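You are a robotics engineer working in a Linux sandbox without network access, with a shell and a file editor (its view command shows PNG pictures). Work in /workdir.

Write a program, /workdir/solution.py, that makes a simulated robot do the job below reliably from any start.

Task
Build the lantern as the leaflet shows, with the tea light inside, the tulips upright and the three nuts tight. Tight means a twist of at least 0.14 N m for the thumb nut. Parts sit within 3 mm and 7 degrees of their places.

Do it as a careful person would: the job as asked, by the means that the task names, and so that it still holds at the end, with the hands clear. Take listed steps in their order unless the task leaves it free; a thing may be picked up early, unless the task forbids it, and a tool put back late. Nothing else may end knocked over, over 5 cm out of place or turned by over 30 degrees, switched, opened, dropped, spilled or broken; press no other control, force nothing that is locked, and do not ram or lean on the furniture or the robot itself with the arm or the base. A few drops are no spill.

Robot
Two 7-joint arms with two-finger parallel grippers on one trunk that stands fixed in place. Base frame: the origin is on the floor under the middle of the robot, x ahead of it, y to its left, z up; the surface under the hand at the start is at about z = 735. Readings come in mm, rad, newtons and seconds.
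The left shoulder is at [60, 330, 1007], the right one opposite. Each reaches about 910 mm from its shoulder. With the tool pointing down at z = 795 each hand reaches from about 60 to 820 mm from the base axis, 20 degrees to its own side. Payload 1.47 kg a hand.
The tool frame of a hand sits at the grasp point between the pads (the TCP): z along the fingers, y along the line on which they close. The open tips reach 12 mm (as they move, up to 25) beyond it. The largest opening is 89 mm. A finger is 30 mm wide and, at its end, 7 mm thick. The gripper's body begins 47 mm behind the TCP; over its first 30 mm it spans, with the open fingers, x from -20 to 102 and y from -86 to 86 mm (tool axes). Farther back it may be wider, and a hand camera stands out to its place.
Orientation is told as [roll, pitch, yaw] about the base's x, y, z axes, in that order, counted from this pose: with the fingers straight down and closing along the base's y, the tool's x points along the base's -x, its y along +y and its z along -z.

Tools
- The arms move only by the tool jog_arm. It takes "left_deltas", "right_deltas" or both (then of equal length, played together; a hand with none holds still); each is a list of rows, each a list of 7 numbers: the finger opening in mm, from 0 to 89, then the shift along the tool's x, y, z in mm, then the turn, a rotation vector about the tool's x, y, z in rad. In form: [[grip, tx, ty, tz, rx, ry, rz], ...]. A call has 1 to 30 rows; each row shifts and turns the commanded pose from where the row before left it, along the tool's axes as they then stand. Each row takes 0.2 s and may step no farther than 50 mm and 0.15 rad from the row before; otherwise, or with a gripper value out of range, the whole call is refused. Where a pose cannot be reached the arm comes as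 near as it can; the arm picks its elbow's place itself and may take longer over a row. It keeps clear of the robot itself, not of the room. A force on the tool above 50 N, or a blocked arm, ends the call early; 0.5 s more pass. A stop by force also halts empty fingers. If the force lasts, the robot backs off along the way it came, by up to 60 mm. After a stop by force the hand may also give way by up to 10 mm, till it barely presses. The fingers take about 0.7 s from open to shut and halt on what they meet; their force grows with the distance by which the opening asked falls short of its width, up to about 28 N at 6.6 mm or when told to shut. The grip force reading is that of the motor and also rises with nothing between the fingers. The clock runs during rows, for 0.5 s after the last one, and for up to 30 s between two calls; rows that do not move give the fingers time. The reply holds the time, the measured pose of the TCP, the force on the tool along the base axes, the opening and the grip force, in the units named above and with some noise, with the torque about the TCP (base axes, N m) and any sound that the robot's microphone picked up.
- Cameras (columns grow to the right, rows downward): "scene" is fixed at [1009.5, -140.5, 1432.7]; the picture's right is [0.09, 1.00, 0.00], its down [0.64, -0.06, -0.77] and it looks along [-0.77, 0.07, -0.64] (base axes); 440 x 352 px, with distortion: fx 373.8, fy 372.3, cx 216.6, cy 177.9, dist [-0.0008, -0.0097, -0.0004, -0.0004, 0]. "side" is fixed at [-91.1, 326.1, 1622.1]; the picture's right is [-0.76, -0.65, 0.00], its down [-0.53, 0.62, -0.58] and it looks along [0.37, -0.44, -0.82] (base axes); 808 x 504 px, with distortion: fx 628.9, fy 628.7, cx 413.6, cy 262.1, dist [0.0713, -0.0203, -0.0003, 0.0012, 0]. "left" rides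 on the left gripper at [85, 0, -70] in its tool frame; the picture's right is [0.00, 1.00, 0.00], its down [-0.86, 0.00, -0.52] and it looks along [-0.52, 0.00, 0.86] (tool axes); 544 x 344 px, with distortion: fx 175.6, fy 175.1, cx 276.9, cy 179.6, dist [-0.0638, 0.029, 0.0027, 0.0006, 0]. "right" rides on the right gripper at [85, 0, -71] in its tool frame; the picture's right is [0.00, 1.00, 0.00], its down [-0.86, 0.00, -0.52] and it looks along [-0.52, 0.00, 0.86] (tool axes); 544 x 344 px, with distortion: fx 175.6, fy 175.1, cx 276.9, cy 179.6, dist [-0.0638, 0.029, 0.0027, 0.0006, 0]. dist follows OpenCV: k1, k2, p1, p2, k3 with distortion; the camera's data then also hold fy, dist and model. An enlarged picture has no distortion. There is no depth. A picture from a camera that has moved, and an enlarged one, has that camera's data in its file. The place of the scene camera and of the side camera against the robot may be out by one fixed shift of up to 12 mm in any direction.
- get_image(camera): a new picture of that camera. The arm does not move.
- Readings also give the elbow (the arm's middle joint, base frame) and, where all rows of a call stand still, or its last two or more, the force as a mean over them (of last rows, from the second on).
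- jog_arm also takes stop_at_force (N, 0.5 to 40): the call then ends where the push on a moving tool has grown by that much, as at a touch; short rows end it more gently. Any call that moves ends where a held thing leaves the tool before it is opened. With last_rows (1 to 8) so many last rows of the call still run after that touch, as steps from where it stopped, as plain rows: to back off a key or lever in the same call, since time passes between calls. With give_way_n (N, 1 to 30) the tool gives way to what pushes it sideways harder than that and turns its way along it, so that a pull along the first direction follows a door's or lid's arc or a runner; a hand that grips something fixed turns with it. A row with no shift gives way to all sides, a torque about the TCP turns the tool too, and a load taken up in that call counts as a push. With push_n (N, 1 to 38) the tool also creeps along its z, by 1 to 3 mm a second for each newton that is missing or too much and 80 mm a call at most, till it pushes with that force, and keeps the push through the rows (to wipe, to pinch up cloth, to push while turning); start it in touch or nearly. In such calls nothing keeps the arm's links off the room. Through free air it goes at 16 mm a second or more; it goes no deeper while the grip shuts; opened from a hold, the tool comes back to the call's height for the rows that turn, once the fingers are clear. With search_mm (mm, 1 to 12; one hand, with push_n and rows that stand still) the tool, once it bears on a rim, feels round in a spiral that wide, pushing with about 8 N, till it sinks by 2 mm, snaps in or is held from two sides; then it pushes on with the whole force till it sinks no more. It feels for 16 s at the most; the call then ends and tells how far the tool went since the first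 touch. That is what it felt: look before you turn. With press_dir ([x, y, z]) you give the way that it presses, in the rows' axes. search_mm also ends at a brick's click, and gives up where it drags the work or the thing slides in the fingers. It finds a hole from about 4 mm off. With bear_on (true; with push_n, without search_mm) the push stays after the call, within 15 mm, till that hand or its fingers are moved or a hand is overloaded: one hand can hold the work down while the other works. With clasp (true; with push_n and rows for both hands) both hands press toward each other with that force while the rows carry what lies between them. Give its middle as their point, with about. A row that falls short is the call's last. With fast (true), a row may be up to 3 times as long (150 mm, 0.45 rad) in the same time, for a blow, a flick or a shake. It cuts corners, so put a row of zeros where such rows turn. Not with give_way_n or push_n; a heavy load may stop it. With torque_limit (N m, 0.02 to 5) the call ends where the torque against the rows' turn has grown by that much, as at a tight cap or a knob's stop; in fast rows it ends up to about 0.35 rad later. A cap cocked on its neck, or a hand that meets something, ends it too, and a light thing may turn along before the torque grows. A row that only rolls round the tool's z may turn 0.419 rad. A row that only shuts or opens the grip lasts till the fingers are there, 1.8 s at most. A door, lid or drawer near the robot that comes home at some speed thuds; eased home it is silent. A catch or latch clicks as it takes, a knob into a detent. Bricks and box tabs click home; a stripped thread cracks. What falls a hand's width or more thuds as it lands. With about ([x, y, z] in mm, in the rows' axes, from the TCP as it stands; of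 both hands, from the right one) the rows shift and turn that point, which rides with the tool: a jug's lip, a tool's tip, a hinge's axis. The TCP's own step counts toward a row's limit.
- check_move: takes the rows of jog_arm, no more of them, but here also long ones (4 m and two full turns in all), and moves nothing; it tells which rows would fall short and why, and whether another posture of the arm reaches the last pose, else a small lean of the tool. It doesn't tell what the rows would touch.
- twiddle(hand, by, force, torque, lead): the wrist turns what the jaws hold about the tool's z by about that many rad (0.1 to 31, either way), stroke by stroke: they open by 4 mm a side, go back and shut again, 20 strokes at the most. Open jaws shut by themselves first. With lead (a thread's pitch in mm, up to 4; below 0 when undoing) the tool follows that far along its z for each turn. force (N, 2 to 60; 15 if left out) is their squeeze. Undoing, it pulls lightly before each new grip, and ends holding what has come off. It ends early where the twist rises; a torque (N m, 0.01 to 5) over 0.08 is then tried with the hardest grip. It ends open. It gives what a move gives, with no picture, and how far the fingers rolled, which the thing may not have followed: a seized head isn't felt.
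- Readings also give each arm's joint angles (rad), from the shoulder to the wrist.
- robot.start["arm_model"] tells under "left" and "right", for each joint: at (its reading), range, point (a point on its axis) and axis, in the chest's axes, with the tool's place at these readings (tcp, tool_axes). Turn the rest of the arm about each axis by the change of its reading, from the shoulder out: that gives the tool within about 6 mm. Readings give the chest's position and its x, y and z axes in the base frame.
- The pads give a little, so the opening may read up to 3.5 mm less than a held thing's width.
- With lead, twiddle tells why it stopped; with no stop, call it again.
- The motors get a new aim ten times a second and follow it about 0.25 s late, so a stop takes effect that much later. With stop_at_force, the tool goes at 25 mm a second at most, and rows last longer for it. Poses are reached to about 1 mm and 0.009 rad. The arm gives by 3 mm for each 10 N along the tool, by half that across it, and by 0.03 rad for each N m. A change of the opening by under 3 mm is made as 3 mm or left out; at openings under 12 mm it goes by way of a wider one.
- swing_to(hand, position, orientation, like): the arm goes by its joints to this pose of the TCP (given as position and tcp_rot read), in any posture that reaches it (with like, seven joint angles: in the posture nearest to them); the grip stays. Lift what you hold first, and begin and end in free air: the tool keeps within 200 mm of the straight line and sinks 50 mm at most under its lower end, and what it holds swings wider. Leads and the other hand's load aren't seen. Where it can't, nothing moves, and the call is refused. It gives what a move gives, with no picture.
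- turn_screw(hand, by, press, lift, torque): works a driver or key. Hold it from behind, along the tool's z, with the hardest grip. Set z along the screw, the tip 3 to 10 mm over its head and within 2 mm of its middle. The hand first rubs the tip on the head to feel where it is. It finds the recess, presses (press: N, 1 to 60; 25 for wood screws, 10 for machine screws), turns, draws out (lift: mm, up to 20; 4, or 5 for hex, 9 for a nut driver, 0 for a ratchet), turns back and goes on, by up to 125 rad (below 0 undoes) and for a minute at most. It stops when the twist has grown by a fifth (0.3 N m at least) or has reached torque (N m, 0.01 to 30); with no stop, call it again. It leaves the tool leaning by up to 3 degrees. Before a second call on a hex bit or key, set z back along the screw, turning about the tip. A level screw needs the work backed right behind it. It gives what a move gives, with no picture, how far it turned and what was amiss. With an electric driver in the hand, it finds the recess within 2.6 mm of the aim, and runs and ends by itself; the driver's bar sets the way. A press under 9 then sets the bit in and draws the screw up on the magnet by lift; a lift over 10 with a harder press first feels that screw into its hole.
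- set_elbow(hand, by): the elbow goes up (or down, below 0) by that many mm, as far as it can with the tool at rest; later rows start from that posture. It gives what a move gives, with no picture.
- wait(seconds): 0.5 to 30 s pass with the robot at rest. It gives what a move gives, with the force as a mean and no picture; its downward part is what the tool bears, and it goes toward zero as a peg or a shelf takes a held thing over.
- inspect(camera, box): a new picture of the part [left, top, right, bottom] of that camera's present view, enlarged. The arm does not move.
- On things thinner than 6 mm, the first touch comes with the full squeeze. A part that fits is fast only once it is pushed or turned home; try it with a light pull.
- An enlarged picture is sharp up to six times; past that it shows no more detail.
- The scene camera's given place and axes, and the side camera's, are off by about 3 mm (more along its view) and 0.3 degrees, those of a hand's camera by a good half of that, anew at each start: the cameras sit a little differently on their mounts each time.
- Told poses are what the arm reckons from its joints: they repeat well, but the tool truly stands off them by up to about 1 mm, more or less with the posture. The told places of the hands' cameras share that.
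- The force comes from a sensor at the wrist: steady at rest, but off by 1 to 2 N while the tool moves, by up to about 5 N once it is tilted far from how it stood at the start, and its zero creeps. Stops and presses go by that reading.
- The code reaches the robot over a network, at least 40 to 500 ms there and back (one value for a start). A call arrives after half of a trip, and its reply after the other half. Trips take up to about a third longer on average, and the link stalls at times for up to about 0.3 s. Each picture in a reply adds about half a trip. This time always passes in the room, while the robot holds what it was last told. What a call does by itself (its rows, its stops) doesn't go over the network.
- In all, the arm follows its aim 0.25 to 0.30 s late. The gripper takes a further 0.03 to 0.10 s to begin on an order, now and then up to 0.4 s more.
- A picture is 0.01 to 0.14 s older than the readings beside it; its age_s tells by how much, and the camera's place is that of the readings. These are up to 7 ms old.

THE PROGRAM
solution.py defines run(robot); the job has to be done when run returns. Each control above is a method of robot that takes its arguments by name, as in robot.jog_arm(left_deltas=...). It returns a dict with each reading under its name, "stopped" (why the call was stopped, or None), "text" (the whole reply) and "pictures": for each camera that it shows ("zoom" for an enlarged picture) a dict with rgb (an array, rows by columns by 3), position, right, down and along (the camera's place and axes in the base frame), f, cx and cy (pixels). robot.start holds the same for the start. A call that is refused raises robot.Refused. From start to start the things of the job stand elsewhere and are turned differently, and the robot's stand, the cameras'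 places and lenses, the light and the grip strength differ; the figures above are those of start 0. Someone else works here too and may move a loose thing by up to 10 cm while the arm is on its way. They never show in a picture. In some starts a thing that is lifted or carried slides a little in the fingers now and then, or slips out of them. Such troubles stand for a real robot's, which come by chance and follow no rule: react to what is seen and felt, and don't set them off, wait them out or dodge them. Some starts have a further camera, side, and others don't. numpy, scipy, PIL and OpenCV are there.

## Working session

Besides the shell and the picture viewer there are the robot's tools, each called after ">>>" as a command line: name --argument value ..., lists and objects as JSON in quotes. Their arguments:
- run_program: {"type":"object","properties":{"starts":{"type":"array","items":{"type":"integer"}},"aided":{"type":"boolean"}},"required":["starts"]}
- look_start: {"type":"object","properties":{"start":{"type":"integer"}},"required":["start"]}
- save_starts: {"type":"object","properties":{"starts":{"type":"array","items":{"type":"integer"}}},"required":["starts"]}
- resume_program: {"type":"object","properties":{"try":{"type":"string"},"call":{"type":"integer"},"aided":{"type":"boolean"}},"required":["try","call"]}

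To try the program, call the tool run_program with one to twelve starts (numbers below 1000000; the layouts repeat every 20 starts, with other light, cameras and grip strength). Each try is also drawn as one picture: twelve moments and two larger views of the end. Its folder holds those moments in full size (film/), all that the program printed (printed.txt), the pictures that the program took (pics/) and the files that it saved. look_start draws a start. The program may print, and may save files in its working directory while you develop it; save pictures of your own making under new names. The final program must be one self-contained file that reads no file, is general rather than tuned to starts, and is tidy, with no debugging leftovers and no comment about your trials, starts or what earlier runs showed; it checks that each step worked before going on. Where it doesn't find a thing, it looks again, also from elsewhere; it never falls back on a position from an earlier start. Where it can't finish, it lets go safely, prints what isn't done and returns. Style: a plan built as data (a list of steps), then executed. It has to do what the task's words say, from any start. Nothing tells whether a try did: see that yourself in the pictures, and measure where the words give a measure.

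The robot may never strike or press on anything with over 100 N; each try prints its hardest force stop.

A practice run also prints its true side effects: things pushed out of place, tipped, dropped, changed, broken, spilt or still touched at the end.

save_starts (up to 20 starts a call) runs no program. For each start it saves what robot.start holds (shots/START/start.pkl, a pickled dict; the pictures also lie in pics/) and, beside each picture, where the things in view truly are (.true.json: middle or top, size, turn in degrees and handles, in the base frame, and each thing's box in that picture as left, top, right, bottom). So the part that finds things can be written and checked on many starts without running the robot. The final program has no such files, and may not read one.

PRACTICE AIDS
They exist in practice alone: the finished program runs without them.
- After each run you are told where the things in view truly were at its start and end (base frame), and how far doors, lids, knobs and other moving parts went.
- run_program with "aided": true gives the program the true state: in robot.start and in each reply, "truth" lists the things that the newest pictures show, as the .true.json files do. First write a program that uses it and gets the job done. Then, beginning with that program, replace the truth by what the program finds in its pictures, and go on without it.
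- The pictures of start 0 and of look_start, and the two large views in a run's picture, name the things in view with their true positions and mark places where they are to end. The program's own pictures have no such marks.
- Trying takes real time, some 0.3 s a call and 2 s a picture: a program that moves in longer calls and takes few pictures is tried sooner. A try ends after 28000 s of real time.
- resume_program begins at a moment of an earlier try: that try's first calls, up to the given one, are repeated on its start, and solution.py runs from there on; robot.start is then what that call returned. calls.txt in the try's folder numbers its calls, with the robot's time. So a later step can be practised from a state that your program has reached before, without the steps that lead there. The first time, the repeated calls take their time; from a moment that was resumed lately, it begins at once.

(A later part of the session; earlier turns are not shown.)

```bash
cd /workdir && cat src/30_hand.py src/40_moves.py
```

```text
# ------------------------------------------------------------------- hands

@dataclass
class Load:
    """What a hand holds: the part as it lay, its pose in the tool's frame, and its width."""

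    part: Part
    hold: Hold
    held: np.ndarray
    width: float


class Hand:
    """One arm with its gripper and camera."""

    def __init__(self, robot, name):
        self.robot, self.name = robot, name
        self.side = 1 if name == "left" else -1
        self.yaw = 180 - 90 * self.side
        self.model = {k: np.array(v) for k, v in robot.start["arm_model"][name].items()}
        self.chest = shift(robot.start["chest position"])
        self.shoulder = apply(self.chest, self.model["point"][0])
        self.mount, self.lantern = STILL, None
        self.load = None
        self.reading = robot.start
        self.aim, self.grip = self.pose, min(self.opening, WIDE_OPEN)
        self.wide = View(robot.get_image(camera=name)["pictures"][name])
        self.camera = inverse(self.pose) @ self.wide.told

    @property
    def pose(self):
        rotation = Rotation.from_euler("xyz", self.reading[self.name + "_tcp_rot"])
        position = self.reading[self.name + "_position"]
        return shift(position) @ twist(rotation.as_rotvec()) @ FINGERS_DOWN

    @property
    def opening(self):
        return float(self.reading[self.name + "_width"])

    @property
    def facing(self):
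        return heading(self.aim[:3, 1]) - 90

    @property
    def downward(self):
        """The way down, in the axes of the rows."""
        return (-self.aim[2, :3]).tolist()

    @property
    def field(self):
        """The camera's field of view as the hand stands."""
        view = self.wide
        view.pose, view.tool, view.opening = self.pose @ self.camera, self.pose, self.opening
        return view

    def note(self, reply):
        """Takes in a reply, and follows the robot where it has reset its aim."""
        self.reading = reply
        error = inverse(self.aim) @ self.pose
        if (reply["stopped"] or np.linalg.norm(error[:3, 3]) > 4
                or np.linalg.norm(rotation_vector(error)) > 0.03):
            self.aim = self.pose
        if self.load and self.opening < max(self.load.width - 9, 0.4 * self.load.width):
            self.load = None
            raise Trouble("it slipped out of the fingers")
        return reply["stopped"]

    def placing(self, pose):
        """The tool's pose that gives the held part this pose."""
        return pose @ inverse(self.load.held)

    def above(self, pose):
        """How far the held part is above a pose."""
        return (self.pose @ self.load.held)[2, 3] - pose[2, 3]

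    def forward(self, joints):
        """The tool's pose and the elbow's place at the given joint angles."""
        model, chain = self.model, [self.chest]
        for point, axis, change in zip(model["point"], unit(model["axis"]), joints - model["at"]):
            chain.append(chain[-1] @ about(point, twist(axis * change)))
        tool = shift(model["tcp"])
        tool[:3, :3] = model["tool_axes"].T
        return chain[-1] @ tool, apply(chain[3], model["point"][3])

    def posture(self, pose):
        """Joint angles for a pose with the elbow up and tucked in, or None."""
        def errors(joints):
            tool, elbow = self.forward(joints)
            jut = max(0.0, self.side * (elbow[1] - self.shoulder[1]) + ELBOW_TUCK)
            return np.r_[tool[:3, 3] - pose[:3, 3], 100 * rotation_vector(tool @ inverse(pose)),
                         0.05 * jut, 0.5 * joints[2]]

        cramped = distance(apply(pose, -150 * Z)[:2], self.shoulder[:2] * [1, -1]) < 270
        if cramped or not 200 < distance(apply(pose, -WRIST * Z), self.shoulder) < 730:
            return None
        low, high = self.model["range"].T + [[0.12], [-0.12]]
        low[1:4], high[2] = (-1.3, -0.8, 0.7), 0.8
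        bearing = heading(apply(pose, -WRIST * Z) - self.shoulder)
        roll = wrap(heading(pose[:3, 1]) + 90 - bearing)
        first = [-self.side * np.radians(bearing), 0.0, 0.0, 2.0, 0.0, 1.2, np.radians(roll)]
        first[6] *= self.side
        fit = least_squares(errors, np.clip(first, low + 0.01, high - 0.01), bounds=(low, high),
                            max_nfev=40, ftol=1e-4)
        jutting = self.side * self.forward(fit.x)[1][1] > max(340, self.side * pose[1, 3])
        return None if jutting or np.linalg.norm(fit.fun[:6]) > 1.0 else fit.x

    def reaches(self, *poses):
        return all(self.posture(pose) is not None for pose in poses)

    def swing(self, pose):
        """Goes by the joints, which also puts the elbow back where it belongs."""
        joints = self.posture(pose)
        if joints is None:
            raise OutOfReach("the place is out of reach")
        angles = Rotation.from_matrix((pose @ FINGERS_DOWN)[:3, :3]).as_euler("xyz")
        try:
            reply = self.robot.swing_to(hand=self.name, position=pose[:3, 3].tolist(),
                                        orientation=angles.tolist(), like=joints.tolist())
        except self.robot.Refused as refusal:
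            raise OutOfReach(f"the arm cannot swing there ({refusal})") from None
        self.aim = pose
        if self.note(reply):
            raise Trouble(reply["stopped"])

    def rows_to(self, pose, pace):
        step = inverse(self.aim) @ pose
        way, spin = step[:3, 3], rotation_vector(step)
        count = int(np.ceil(max(np.linalg.norm(way) / pace, np.linalg.norm(spin) / 0.13, 1)))
        rows = [[self.grip, *(way @ twist(spin * k / count)[:3, :3] / count), *spin / count]
                for k in range(count)]
        self.aim = pose
        return rows

    def still(self, count):
        return [[self.grip, 0, 0, 0, 0, 0, 0]] * count

    def jog(self, rows, **options):
        """Plays rows; tells why they were stopped, or None."""
        for first in range(0, len(rows), 30):
            deltas = {self.name + "_deltas": np.array(rows[first:first + 30], float).tolist()}
            if self.note(self.robot.jog_arm(**deltas, **options)):
                return self.reading["stopped"]
        return None

    def move(self, pose, pace=40.0):
        """Goes through free air along a straight line."""
        stopped = self.jog(self.rows_to(pose, pace) + self.still(1))
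        if stopped or distance(self.pose[:3, 3], pose[:3, 3]) > 8:
            raise Trouble(stopped or "the arm fell short")

    def feel(self, pose, force, pace=1.0):
        """Goes toward a pose until it touches something; tells whether it did."""
        return bool(self.jog(self.rows_to(pose, pace), stop_at_force=force))

        self.grip = float(np.clip(opening, 0, WIDE_OPEN))
        self.jog(self.still(2))

    def scrape_shut(self, width):
        """Shuts the fingers so that their tips graze the board at this width."""
        stance = attitude(self.aim)
        self.feel(raised(self.aim, -10), 3, 0.7)
        log('floor', self.pose, self.force)
        growth = (fingertip(self.opening) - fingertip(width)) * stance[2, 2]
        self.move(shift(self.pose[:3, 3] + (growth - 0.8) * Z) @ stance)
        self.set_grip(width - 8)
        if self.opening > width - 5:
            self.set_grip(0)

    def twiddle(self, **options):
        """Turns what is between the fingers; tells why it was stopped, or None."""
        stopped = self.note(self.robot.twiddle(hand=self.name, **options))
        self.aim, self.grip = self.pose, self.opening
        return stopped

    def look(self, point=None, radius=None):
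        """A picture: the whole view, or enlarged on a ball round a point."""
        self.note(self.robot.wait(seconds=0.6))
        if point is None:
            reply, camera = self.robot.get_image(camera=self.name), self.name
        else:
            field = self.field
            ray = unit(point - field.eye)
            across = unit(np.cross(field.pose[:3, 1], ray))
            spokes = radius * np.array([across, np.cross(ray, across)])
            uv = field.project(point + np.vstack([spokes, -spokes]))
            size = np.array(field.rgb.shape[1::-1], float)
            half = size / 2 * np.clip((np.ptp(uv, axis=0) / size).max(), 1 / 6, 0.9)
            centre = np.clip((uv.min(0) + uv.max(0)) / 2, half, size - half)
            box = [int(v) for v in np.r_[centre - half, centre + half]]
            reply, camera = self.robot.inspect(camera=self.name, box=box), "zoom"
        return View(reply["pictures"][camera], self.pose, self.opening, self.mount)

    def viewpoint(self, point, stance, slant, away):
        """The tool pose that has a point so far from the camera, so far off the tool's z."""
        ray = turn(Y, -slant)[:3, 2]
        return shift(point) @ stance @ shift(-self.camera[:3, 3] - away * ray)

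    def peer(self, eyes, point, radius):
        """Looks at a ball from the first of some places that can be reached."""
        yaws = sorted(range(0, 360, 30),
                      key=lambda yaw: abs(wrap(yaw - self.facing)) + 0.8 * abs(yaw - 180))
        for eye, yaw in product(eyes, yaws):
            pose = shift(eye) @ pointing(yaw) @ shift(-self.camera[:3, 3])
            x, _, z = (point - eye) @ pose[:3, :3]
            if -0.8 < (x - radius) / z and (x + radius) / z < 0.22:
                with suppress(OutOfReach):
                    self.swing(pose)
                    return self.look(point, radius)
        raise OutOfReach("the camera cannot get a view of it")

    def settle(self, pose):
        """Goes to a pose and takes out what the arm is off by."""
        self.move(pose)
        for _ in range(3):
            self.jog(self.still(1))
            error = pose[:3, 3] - self.pose[:3, 3]
            if np.linalg.norm(error[:2]) < 0.6:
                break
            self.jog(self.rows_to(shift(error) @ self.aim, 10))


# --------------------------------------------------------- choosing a grip

FINGER_ROOMS, RELEASE_ROOM, FLOOR_GAP = (20.0, 10.0), 12.0, 1.2
HOPELESS = 35.0
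DRAG = Hold(STILL, 0, 0)


@dataclass(frozen=True, eq=False)
class Move:
    """One way to take a part somewhere; the grip is the tool's pose in the part's frame."""

    cost: float
    hand: Hand
    hold: Hold
    opening: float
    grip: np.ndarray
    origin: np.ndarray
    fitting: bool
    goal: np.ndarray = None

    def approach(self, bench, kind):
        """The tool's poses on its way in: aloft, just short of the part, and round it."""
        nearest = apply(inverse(self.grip), kind.points)[:, 2].min()
        tool = self.origin @ self.grip
        near = tool @ shift(0, 0, nearest - fingertip(self.hold.width) - 18)
        return bench.aloft(near), near, tool

    def resembles(self, other):
        """At how many of its two ends the hand stands much as in the other move."""
        ends = zip((self.origin, self.goal), (other.origin, other.goal))
        changes = [inverse(a @ self.grip) @ b @ other.grip for a, b in ends]
        return sum(self.hand is other.hand and np.trace(change) > 3.7
                   and np.linalg.norm(change[:3, 3]) < 20 for change in changes)


def cheapest(moves):
    return sorted(moves, key=lambda move: move.cost)


class Planner:
    """Weighs the ways to take a part from where it lies to where it should go."""

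    def __init__(self, bench, crew, part, seat, tried):
        self.bench, self.crew, self.tried = bench, crew, tried
        self.part, self.kind, self.seat = part, part.kind, seat
        self.hands = [hand for hand in crew if hand.side * bench.across(part.middle) > -200]

    def strain(self, hand, tool):
        """How awkward a pose is; the wrist should not stand out beside the board."""
        bench, arm = self.bench, apply(tool, -WRIST * Z) - hand.shoulder
        roll = wrap(heading(tool[:3, 1]) + 90 - heading(arm)) + 35 * hand.side
        tip, wrist = (abs(bench.across(apply(tool, -back * Z))) for back in (0, WRIST))
        terms = [angle(tool[:3, 2], -Z) / 30, roll / 130, (np.linalg.norm(arm[:2]) - 430) / 200,
                 max(0.0, wrist - max(tip, bench.half[1])) / 15]
        return float(np.square(terms).sum())

    def crowding(self, tool, opening, obstacles):
        gap = clearance(tool, opening, obstacles)
        low = self.bench.headroom(apply(tool, gripper_points(opening))) < -0.1
        return np.inf if low or gap < 1.5 else max(0.0, 10 - gap) / 4

    def stances(self, fitting):
        """(cost, hold, the part's pose, the tool's pose) for each way to pinch the part."""
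        found = {}
        for (rank, hold), pose in product(enumerate(self.kind.holds), self.part.likes):
            for lean in range(-180, 180, 15):
                tool = pose @ hold.tool(lean)
                if tool[2, 2] < -0.45 and (abs(lean) in hold.leans or not fitting):
                    balance = distance(hold.frame[:3, 3], self.kind.middle) / 30
                    cost = rank / 4 + abs(lean) / 15 if fitting else balance
                    found[tuple(np.round([*tool.flat, *pose[:, 2]], 2))] = cost, hold, pose, tool
        return found.values()

    def off_floor(self, hold, tool):
        """Gives (cost, pose) for the tool, shifted till its tips clear the floor and still bite."""
        low = np.clip(-4 * tool[2, 0], -1, 1)
        for aside in (0, -7, 7):
            pose = tool @ shift(aside, 0, 0)
            corner = pose[:3, :3] @ [PAD * low + aside * abs(low), 0, hold.overlap]
            lack = -self.bench.headroom(apply(pose, gripper_points(hold.width)))
            spare = -corner[2] - lack - 0.9
            share = max(0.0, lack + min(FLOOR_GAP, spare / 2)) / -corner[2]
            if spare >= 0:
                yield share + abs(aside) / 10, shift(-share * corner) @ pose

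    def picks(self, fitting):
        """The ways to take the part up, the easiest first."""
        obstacles = np.vstack([self.bench.obstacles(self.part, self.part.middle), self.part.points])
        found = []
        for cost, hold, pose, centred in self.stances(fitting):
            for room, (extra, tool) in product(FINGER_ROOMS, self.off_floor(hold, centred)):
                opening = min(hold.width + room, WIDE_OPEN)
                extra += self.crowding(tool, opening, obstacles)
                if extra < np.inf:
                    found += [Move(cost + extra + self.strain(hand, tool), hand, hold, opening,
                                   inverse(pose) @ tool, pose, fitting) for hand in self.hands]
                if extra < 1.5:
                    break
        return cheapest(found)

    def choose(self, picks, goals, least):
        """The easiest move under a cost whose two ends are clear and within reach, or None."""
        choice = None
        for pick in picks:
            way_in = pick.approach(self.bench, self.kind)
            if pick.cost + 0.3 >= least or not pick.hand.reaches(*way_in):
                continue
            moves = [replace(pick, goal=goal,
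                             cost=pick.cost + cost + self.strain(pick.hand, goal @ pick.grip))
                     for cost, goal in goals(pick)]
            for move in cheapest(moves)[:16]:
                cost = move.cost + 1.5 * sum(map(move.resembles, self.tried))
                if cost < least:
                    obstacles = self.bench.obstacles(self.part, move.goal[:3, 3], strays=False)
                    cost += self.crowding(move.goal @ move.grip, move.hold.release, obstacles)
                over = self.bench.lifted(self.kind, move.goal)
                if cost < least and move.hand.reaches(over @ move.grip, move.goal @ move.grip):
                    choice, least = replace(move, cost=cost), 0.9 * cost
        return choice

    def best(self):
        """The better of going straight to the seat and of taking a new grip first, or None."""
        direct = self.to_seat()
        gain = direct.cost - (20 if self.kind.sheet else 4) if direct else HOPELESS
        return (self.to_rest(gain) if gain > 1 else None) or direct or self.to_open()

    def to_seat(self):
        """A move that takes the part straight to its seat."""
        def goals(pick):
            return [(short / 30, raised(pick.hand.lantern @ self.seat @ spin, short))
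                    for spin, short in product(self.kind.spins, pick.hold.short)]

        return self.choose(self.picks(fitting=True), goals, HOPELESS)

    def outlook(self, spot, bearing):
        """How hard a sheet will be to fit once it lies flat there, its top that way."""
        pose = shift(spot + Z) @ turn(Z, bearing + 90) @ turn(X, 90) @ shift(-self.kind.middle)
        bench = copy(self.bench)
        bench.loose = [part for part in bench.loose if part is not self.part]
        move = Planner(bench, self.crew, Part(self.kind, pose), self.seat, self.tried).to_seat()
        return max(0.0, move.cost - 12) if move else 10

    def to_rest(self, least):
        """A move that leaves the part in a free place on the board, on its foot if it can."""
        kind = self.kind
        nearer = min(self.crew, key=lambda hand: distance(hand.shoulder, self.part.middle))
        spot = self.bench.free_spot(self.part, nearer.shoulder)
        outlooks = [self.outlook(spot, 30 * k) if kind.sheet else 0 for k in range(12)]

        def goals(pick):
            for lean, roll in product(range(-60, 61, 15), (0, -30, 30) if kind.sheet else (0,)):
                stance = turn(X, roll) @ pointing(0, lean) @ inverse(pick.grip)
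                stance = attitude(stance) @ shift(-kind.middle)
                up = stance[:3, 1] * np.sign(stance[2, 1]) if kind.sheet else stance[:3, 2]
                tilt = round(angle(up, Z))
                hang = -apply(stance, kind.edges[:, :3])[:, 2].min()
                tips = -apply(stance @ pick.grip, gripper_points(pick.hold.width))[:, 2].min()
                drop = max(0.0, tips - hang)
                if drop < 15 and (tilt <= kind.steady or tilt % 90 == 0 and not kind.sheet):
                    cost = drop / 4 + tilt / (30 if tilt < 90 else 6.5)
                    for yaw in turned(360, 30):
                        goal = shift(spot + (hang + drop) * Z) @ yaw @ stance
                        yield cost + outlooks[round(heading(goal[:3, 2]) / 30)], goal

        return self.choose(self.picks(fitting=False), goals, least)

    def to_open(self):
        """A move that drags a hemmed-in part toward free room, under the shut finger tips."""
        part, bench = self.part, self.bench
        obstacles = bench.obstacles(part, part.middle)
        picks, goals = [], []
        for hand, yaw, lean in product(self.hands, range(0, 360, 30), (0, -20, 20, 40)):
            tool = shift(part.middle + 12 * Z) @ pointing(yaw, lean) @ shift(0, 0, -fingertip(0))
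            cost = self.crowding(tool, 0, obstacles) + self.strain(hand, tool)
            picks.append(Move(cost, hand, DRAG, 0, inverse(part.pose) @ tool, part.pose, False))
        for step in 60 * np.pad(polygon(18), [(0, 0), (0, 1)]):
            gaps = [cdist(part.points + share * step, obstacles).min(1) for share in (0.3, 0.6, 1)]
            away = distance(part.middle + step, bench.lantern[:3, 3])
            cost = (30 * np.exp(-np.array(gaps) / 8).mean() + max(0.0, 250 - away) / 20
                    + max(0.0, bench.overhang(part.middle + step) + 25) / 3)
            goals.append((cost, shift(step) @ part.pose))
        return self.choose(cheapest(picks), lambda pick: goals, HOPELESS)
```

```bash
cd /workdir && cat src/45_crew.py src/60_plan.py
```

```text
# ---------------------------------------------------------- looking around

# Views of a rod's tip: the hand's roll and lean, the tip's slant and distance from the camera.
CALIBRATION = [(0, 0, 0, 150), (0, 0, 28, 170), (0, 0, 10, 260), (0, 30, 15, 170),
               (0, -20, 18, 220), (90, 0, 15, 150), (180, 0, 15, 150), (90, 0, 15, 280)]
# Views of the bench, in the board's frame: the camera's place, and the ball it looks at.
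STATIONS = [((30, -10, 400), (-25, -10, 0), 195), ((30, -260, 400), (-25, -260, 0), 195),
            ((130, -330, 340), (-40, -330, 0), 170), ((200, 230, 340), (-10, 230, 30), 150),
            ((30, 280, 400), (-25, 280, 0), 195), ((130, -60, 340), (-40, -60, 0), 170),
            ((250, 280, 270), (50, 280, 30), 110), ((90, 110, 330), (40, 60, 0), 150)]
BENEFIT_OF_DOUBT = 0.08


class Crew:
    """The two hands, one at work and one parked, and what their cameras find out."""

    def __init__(self, robot):
        self.robot = robot
        self.hands = [Hand(robot, "left"), Hand(robot, "right")]
        self.bench = Bench()
        self.hand, self.surveys = None, 0
        self.attempt, self.tried = 0, []

    def use(self, hand):
        """Makes room for a hand by parking the other."""
        if hand is not self.hand:
            self.park(self.hands[hand is self.hands[0]])
            self.hand = hand
        return hand

    def nearer(self, point):
        """The hand for a place; the working hand keeps on unless the other is much nearer."""
        return min(self.hands,
                   key=lambda hand: distance(hand.shoulder, point) - 120 * (hand is self.hand))

    def rise(self, hand):
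        if hand.aim[2, 3] < self.bench.skyline + CRUISE - 10:
            hand.move(self.bench.aloft(hand.aim))

    def park(self, hand):
        self.rise(hand)
        y = self.bench.board[1, 3] + 390 * hand.side
        hand.swing(shift(380, y, self.bench.top + 380) @ pointing(hand.yaw))

    def travel(self, hand, pose):
        """Swings to a pose, by way of the parking place if there is no direct way."""
        try:
            hand.swing(pose)
        except OutOfReach:
            self.park(hand)
            hand.swing(pose)

    def survey(self, station):
        """A wide view from a station, which stands a little elsewhere each time round."""
        eye, point = apply(self.bench.board, station[:2])
        eye = eye + min(self.surveys, 1) * 30 * direction(137 * self.surveys)
        hand = self.use(self.nearer(point))
        hand.set_grip(WIDE_OPEN)
        hand.swing(shift(eye) @ pointing(180) @ shift(-hand.camera[:3, 3]))
        return hand.look(point, station[2])

    def find_base(self, view):
        fits, middle = [], PLATE * Z
        for outline in patches(view.masks["dark"]):
            spot = view.on_level(cv2.minEnclosingCircle(outline)[0], self.bench.top + PLATE)
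            if likeness(outline, view.project(spot + rim(75, 0)[:, :3])) > 0.4:
                poses = [shift(spot - middle) @ yaw for yaw in turned(120, 2)]
                fits += sweep(view, BASE, poses, middle, 25, 1.0)
        if not fits:
            raise Trouble("the lantern's base is not to be seen")
        return refine([view], BASE, best(fits)[1], middle, [3, 3, FIXED, FIXED, FIXED, 3])[1]

    def sight(self, hand, point, shapes):
        """Finds a small, round shape near a point: (view, where it shows), or None."""
        view, fits = hand.look(point, 18), []
        for edges in shapes:
            _, pose = best(sweep(view, edges, [shift(point)], 0 * Z, 9, 0.15))
            fits.append(refine([view], edges, pose, 0 * Z, [2, 2, 2] + [FIXED] * 3, reach=0.6))
        score, found = best(fits)
        log('rod', round(score, 2), found[:3, 3] - point)
        return (view, view.on_level(view.project(found[:3, 3]), point[2])) if score > 0.3 else None

    def sight_rod(self, hand, point, roll, lean, slant, away):
        stance = pointing(hand.yaw + roll * hand.side, lean)
        try:
            hand.swing(hand.viewpoint(point, stance, slant, away))
        except OutOfReach:
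            return None
        return self.sight(hand, point, TIPS)

    def register(self, hand):
        """Sees where the lantern, which has play in its jig, stands now; gives the change."""
        marks = [(apply(hand.lantern, point), shapes) for point, shapes in self.bench.landmarks]
        found = [(point, self.sight(hand, point, shapes)) for point, shapes in marks
                 if hand.field.shows(point + rim(7, 0)[:, :3]).all()]
        found = [(point, *sighting) for point, sighting in found if sighting]
        change = fit_shift(hand.lantern[:3, 3], *zip(*found)) if len(found) > 1 else None
        if change is None:
            return STILL
        hand.lantern = self.bench.lantern = change @ hand.lantern
        return change

    def calibrate(self, hand):
        """Learns how the hand's camera sits, and where the rods stand for this arm."""
        lantern, sightings = self.bench.lantern, []
        first = min(range(6), key=lambda k: distance(apply(lantern, rod_top(k)), hand.shoulder))
        tip = apply(lantern, rod_top(first))
        self.use(hand)
        for way in CALIBRATION:
            sightings += filter(None, [self.sight_rod(hand, tip, *way)])
            tip = crossing(*zip(*sightings)) if sightings else tip
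        if len(sightings) < 5:
            raise Trouble("the rods are not to be seen")
        hand.mount, tip = fit_mount(*zip(*sightings))
        if (tip[2] - self.bench.top > (SHORT_ROD + LONG_ROD) / 2) == first % 2:
            lantern, first = lantern @ turn(Z, 60), first - 1
        lantern = shift(tip - apply(lantern, rod_top(first))) @ lantern
        hand.lantern = self.bench.lantern = self.fit_rods(hand, lantern)
        self.bench.top = hand.lantern[2, 3]

    def fit_rods(self, hand, lantern):
        """The lantern's pose, corrected by a look straight down on each rod."""
        tops = [apply(lantern, rod_top(k)) for k in range(6)]
        found = [(top, self.sight_rod(hand, top, 45, 0, 0, 150)) for top in tops]
        found = [(top, sighting[1]) for top, sighting in found if sighting]
        if len(found) < 4:
            raise Trouble("the rods are not to be seen")
        told, seen = np.swapaxes(found, 0, 1)
        spins = [wrap(heading(b - seen.mean(0)) - heading(a - told.mean(0))) for a, b in found]
        change = shift(seen.mean(0)) @ turn(Z, np.mean(spins)) @ shift(-told.mean(0))
        log('calib', hand.name, hand.mount[:3, 3], rotation_vector(hand.mount) * 1000, change @ lantern, np.linalg.norm(apply(change, told) - seen, axis=1))
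        if abs(apply(change, told) - seen).max() > 1.0:
            raise Trouble("the rods do not stand as on the leaflet")
        return change @ lantern

    def get_ready(self, step):
        """Finds the board, the lantern's base and the parts."""
        bench = self.bench
        for hand in self.hands:
            with suppress(OutOfReach):
                hand.swing(shift(hand.pose[:3, 3]) @ pointing(hand.yaw))
        scene = View(self.robot.get_image(camera="scene")["pictures"]["scene"])
        bench.find_board([hand.look() for hand in self.hands] if self.attempt % 2 else [scene])
        bench.lantern = self.find_base(self.survey(STATIONS[(0, 5, 7)[self.attempt % 3]]))
        for hand in sorted(self.hands, key=lambda hand: hand is not self.hand):
            self.calibrate(hand)
        self.take_stock()

    def tour(self, stations):
        """Views from those of the stations that can be reached, the working hand's first."""
        views = []
        for station in sorted(stations, key=lambda station: -self.hand.side * station[1][1]):
            with suppress(OutOfReach):
                views.append(self.survey(station))
        return views

    def take_stock(self):
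        """Looks the whole bench over afresh, and from more places if a part is missing."""
        bench, views = self.bench, self.tour(STATIONS[:5])
        if not bench.fitted and len(views) == 5:
            bench.find_board(views)
        bench.take_stock(views)
        if any(map(bench.lacks, KINDS)) or bench.refuted:
            bench.take_stock(views + self.tour(STATIONS[5:]))
        self.surveys += 1
        log('stock', [(p.kind.name[:4], p.merit, p.middle.round(), round(angle(p.pose[:3, 2], Z))) for p in self.bench.loose])

    def views_of(self, hand, part, spare, retry):
        """Two pictures of a part, from either side."""
        height = self.bench.skyline + CRUISE - hand.camera[2, 3] - part.middle[2]
        height = max(height, 3.2 * part.kind.size, 110)
        bearing = heading(part.pose[:3, 0]) + 90 + 25 * wrap(retry, 3)
        toward = apply(hand.aim, hand.camera[:3, 3]) - part.middle
        bearing += 180 * (direction(bearing) @ toward < 0)
        on_its_side = part.kind is NUT and abs(part.pose[2, 2]) < 0.4
        slopes = (0.55, 0.27) if on_its_side else (0.27, 0.12)
        return [hand.peer([part.middle + height * (Z + out * direction(bearing + side + veer))
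                           for out, veer in product(slopes, (0, 45, -45))],
                          part.middle, part.kind.size * 0.8 + spare) for side in (0, 180)]

    def measure(self, part):
        """Takes a close look at a loose part; tells whether it is there."""
        for _ in range(3):
            expected = part.middle
            views = self.views_of(self.use(self.nearer(expected)), part, 20, self.surveys - 1)
            if not self.bench.pinpoint(views, part):
                return False
            if distance(part.middle, expected) < 15:
                return True
        return False

    def find(self, kind):
        """Gives the loose parts of a kind one by one; then looks again, from elsewhere."""
        bench = self.bench
        for again in (False, True):
            if again:
                self.take_stock()
            parts = [part for part in bench.loose if part.kind is kind]
            parts.sort(key=lambda part: (not bench.on_lantern(part), not part.upright,
                                         distance(part.middle, bench.lantern[:3, 3])))
            for part in filter(bench.loose.__contains__, parts):
                if self.measure(part):
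                    bench.confirm(part)
                    yield part
                else:
                    bench.loose.remove(part)
                    bench.refuted.append(part)

    def seen_at(self, kind, seat, retry):
        """The part that shows at a seat, or None."""
        part = Part(kind, seat)
        views = self.views_of(self.hand, part, 8, retry)
        edges = kind.edges[kind.edges[:, 2] > kind.height - 2] if kind.height > 70 else kind.edges
        freedom = [2, 2, 3, 1, 1, 5 if kind.period else FIXED]
        guesses = [raised(seat, up) @ turn(Z, yaw) for up in (0, 3, 6)
                   for yaw in ((0, 15, 30, -15) if kind is POST else (0,))]
        fits = [refine(views, edges, guess, kind.middle, freedom) for guess in guesses]
        score, pose = best([(fits[0][0] + BENEFIT_OF_DOUBT, fits[0][1]), *fits])
        log('check', kind.name, score, fits[0][0], apply(pose, kind.middle) - part.middle, np.degrees(rotation_vector(pose @ inverse(seat))), true_offset(kind, seat), keep=(kind.name, seat))
        return Part(kind, pose) if score > 0.32 else None


# ---------------------------------------------------------------- the plan

@dataclass(frozen=True, eq=False)
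class Step:
    title: str
    action: Callable
    kind: Kind = None
    seat: np.ndarray = None  # in the lantern's frame
    entry: float = 0.0       # how far above the seat the part begins to engage
    play: float = 5.0        # how far above or below the seat the part may be seen afterwards

    def is_met_by(self, part, lantern):
        off = inverse(lantern @ self.seat) @ part.pose
        x, y, z = apply(off, self.kind.middle) - self.kind.middle
        tilt = wrap(angle(off[:3, 2], Z), 180)
        yaw = wrap(heading(off[:3, 0]), self.kind.period or 1)
        return np.hypot(x, y) < 3 and abs(z) < self.play and np.hypot(tilt, yaw) < 6


def corner(index, height):
    return turn(Z, 60 * index) @ shift(ROD_CIRCLE, 0, height) @ turn(Z, 30)


def side(index, height):
    """The side that follows a corner anticlockwise, seen from above."""
    return turn(Z, 60 * index + 30) @ shift(ROD_CIRCLE * np.sqrt(0.75), 0, height) @ turn(Z, 90)


INSTALL, TIGHTEN = Builder.install, Builder.tighten
SLOT, THREAD = POST_TOP - LEDGE, 5.5

PLAN = [
    Step("find the base and the parts", Builder.get_ready),
    Step("cup on the pedestal", INSTALL, CUP, shift(0, 0, PEDESTAL), 4),
    Step("tea light in the cup", INSTALL, TEA_LIGHT, shift(0, 0, PEDESTAL + 2), 10),
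    *[Step(f"post {k + 1}", INSTALL, POST, corner(k, PLATE), rod_top(k)[2] - PLATE)
      for k in range(6)],
    *[Step(f"blue panel {k + 1}", INSTALL, BLUE_PANEL, side(2 * k + 1, LEDGE), SLOT)
      for k in range(3)],
    *[Step(f"yellow panel {k + 1}", INSTALL, YELLOW_PANEL, side(2 * k, LEDGE), SLOT)
      for k in range(3)],
    Step("top ring", INSTALL, RING, shift(0, 0, POST_TOP), LONG_ROD - POST_TOP),
    *[Step(f"nut {k + 1} on its rod", INSTALL, NUT, corner(2 * k, RING_TOP + THREAD), 6.5, 3.5)
      for k in range(3)],
    *[Step(f"nut {k + 1} tight", TIGHTEN, NUT, corner(2 * k, RING_TOP), play=3.5)
      for k in range(3)],
    Step("roof", INSTALL, ROOF, shift(0, 0, RING_TOP - 7), 8),
]


def run(robot):
    builder = Builder(robot)
    undone = list(dropwhile(builder.carry_out, PLAN))
    builder.finish()
    if undone:
        print("Not done:", ", ".join(step.title for step in undone))
```

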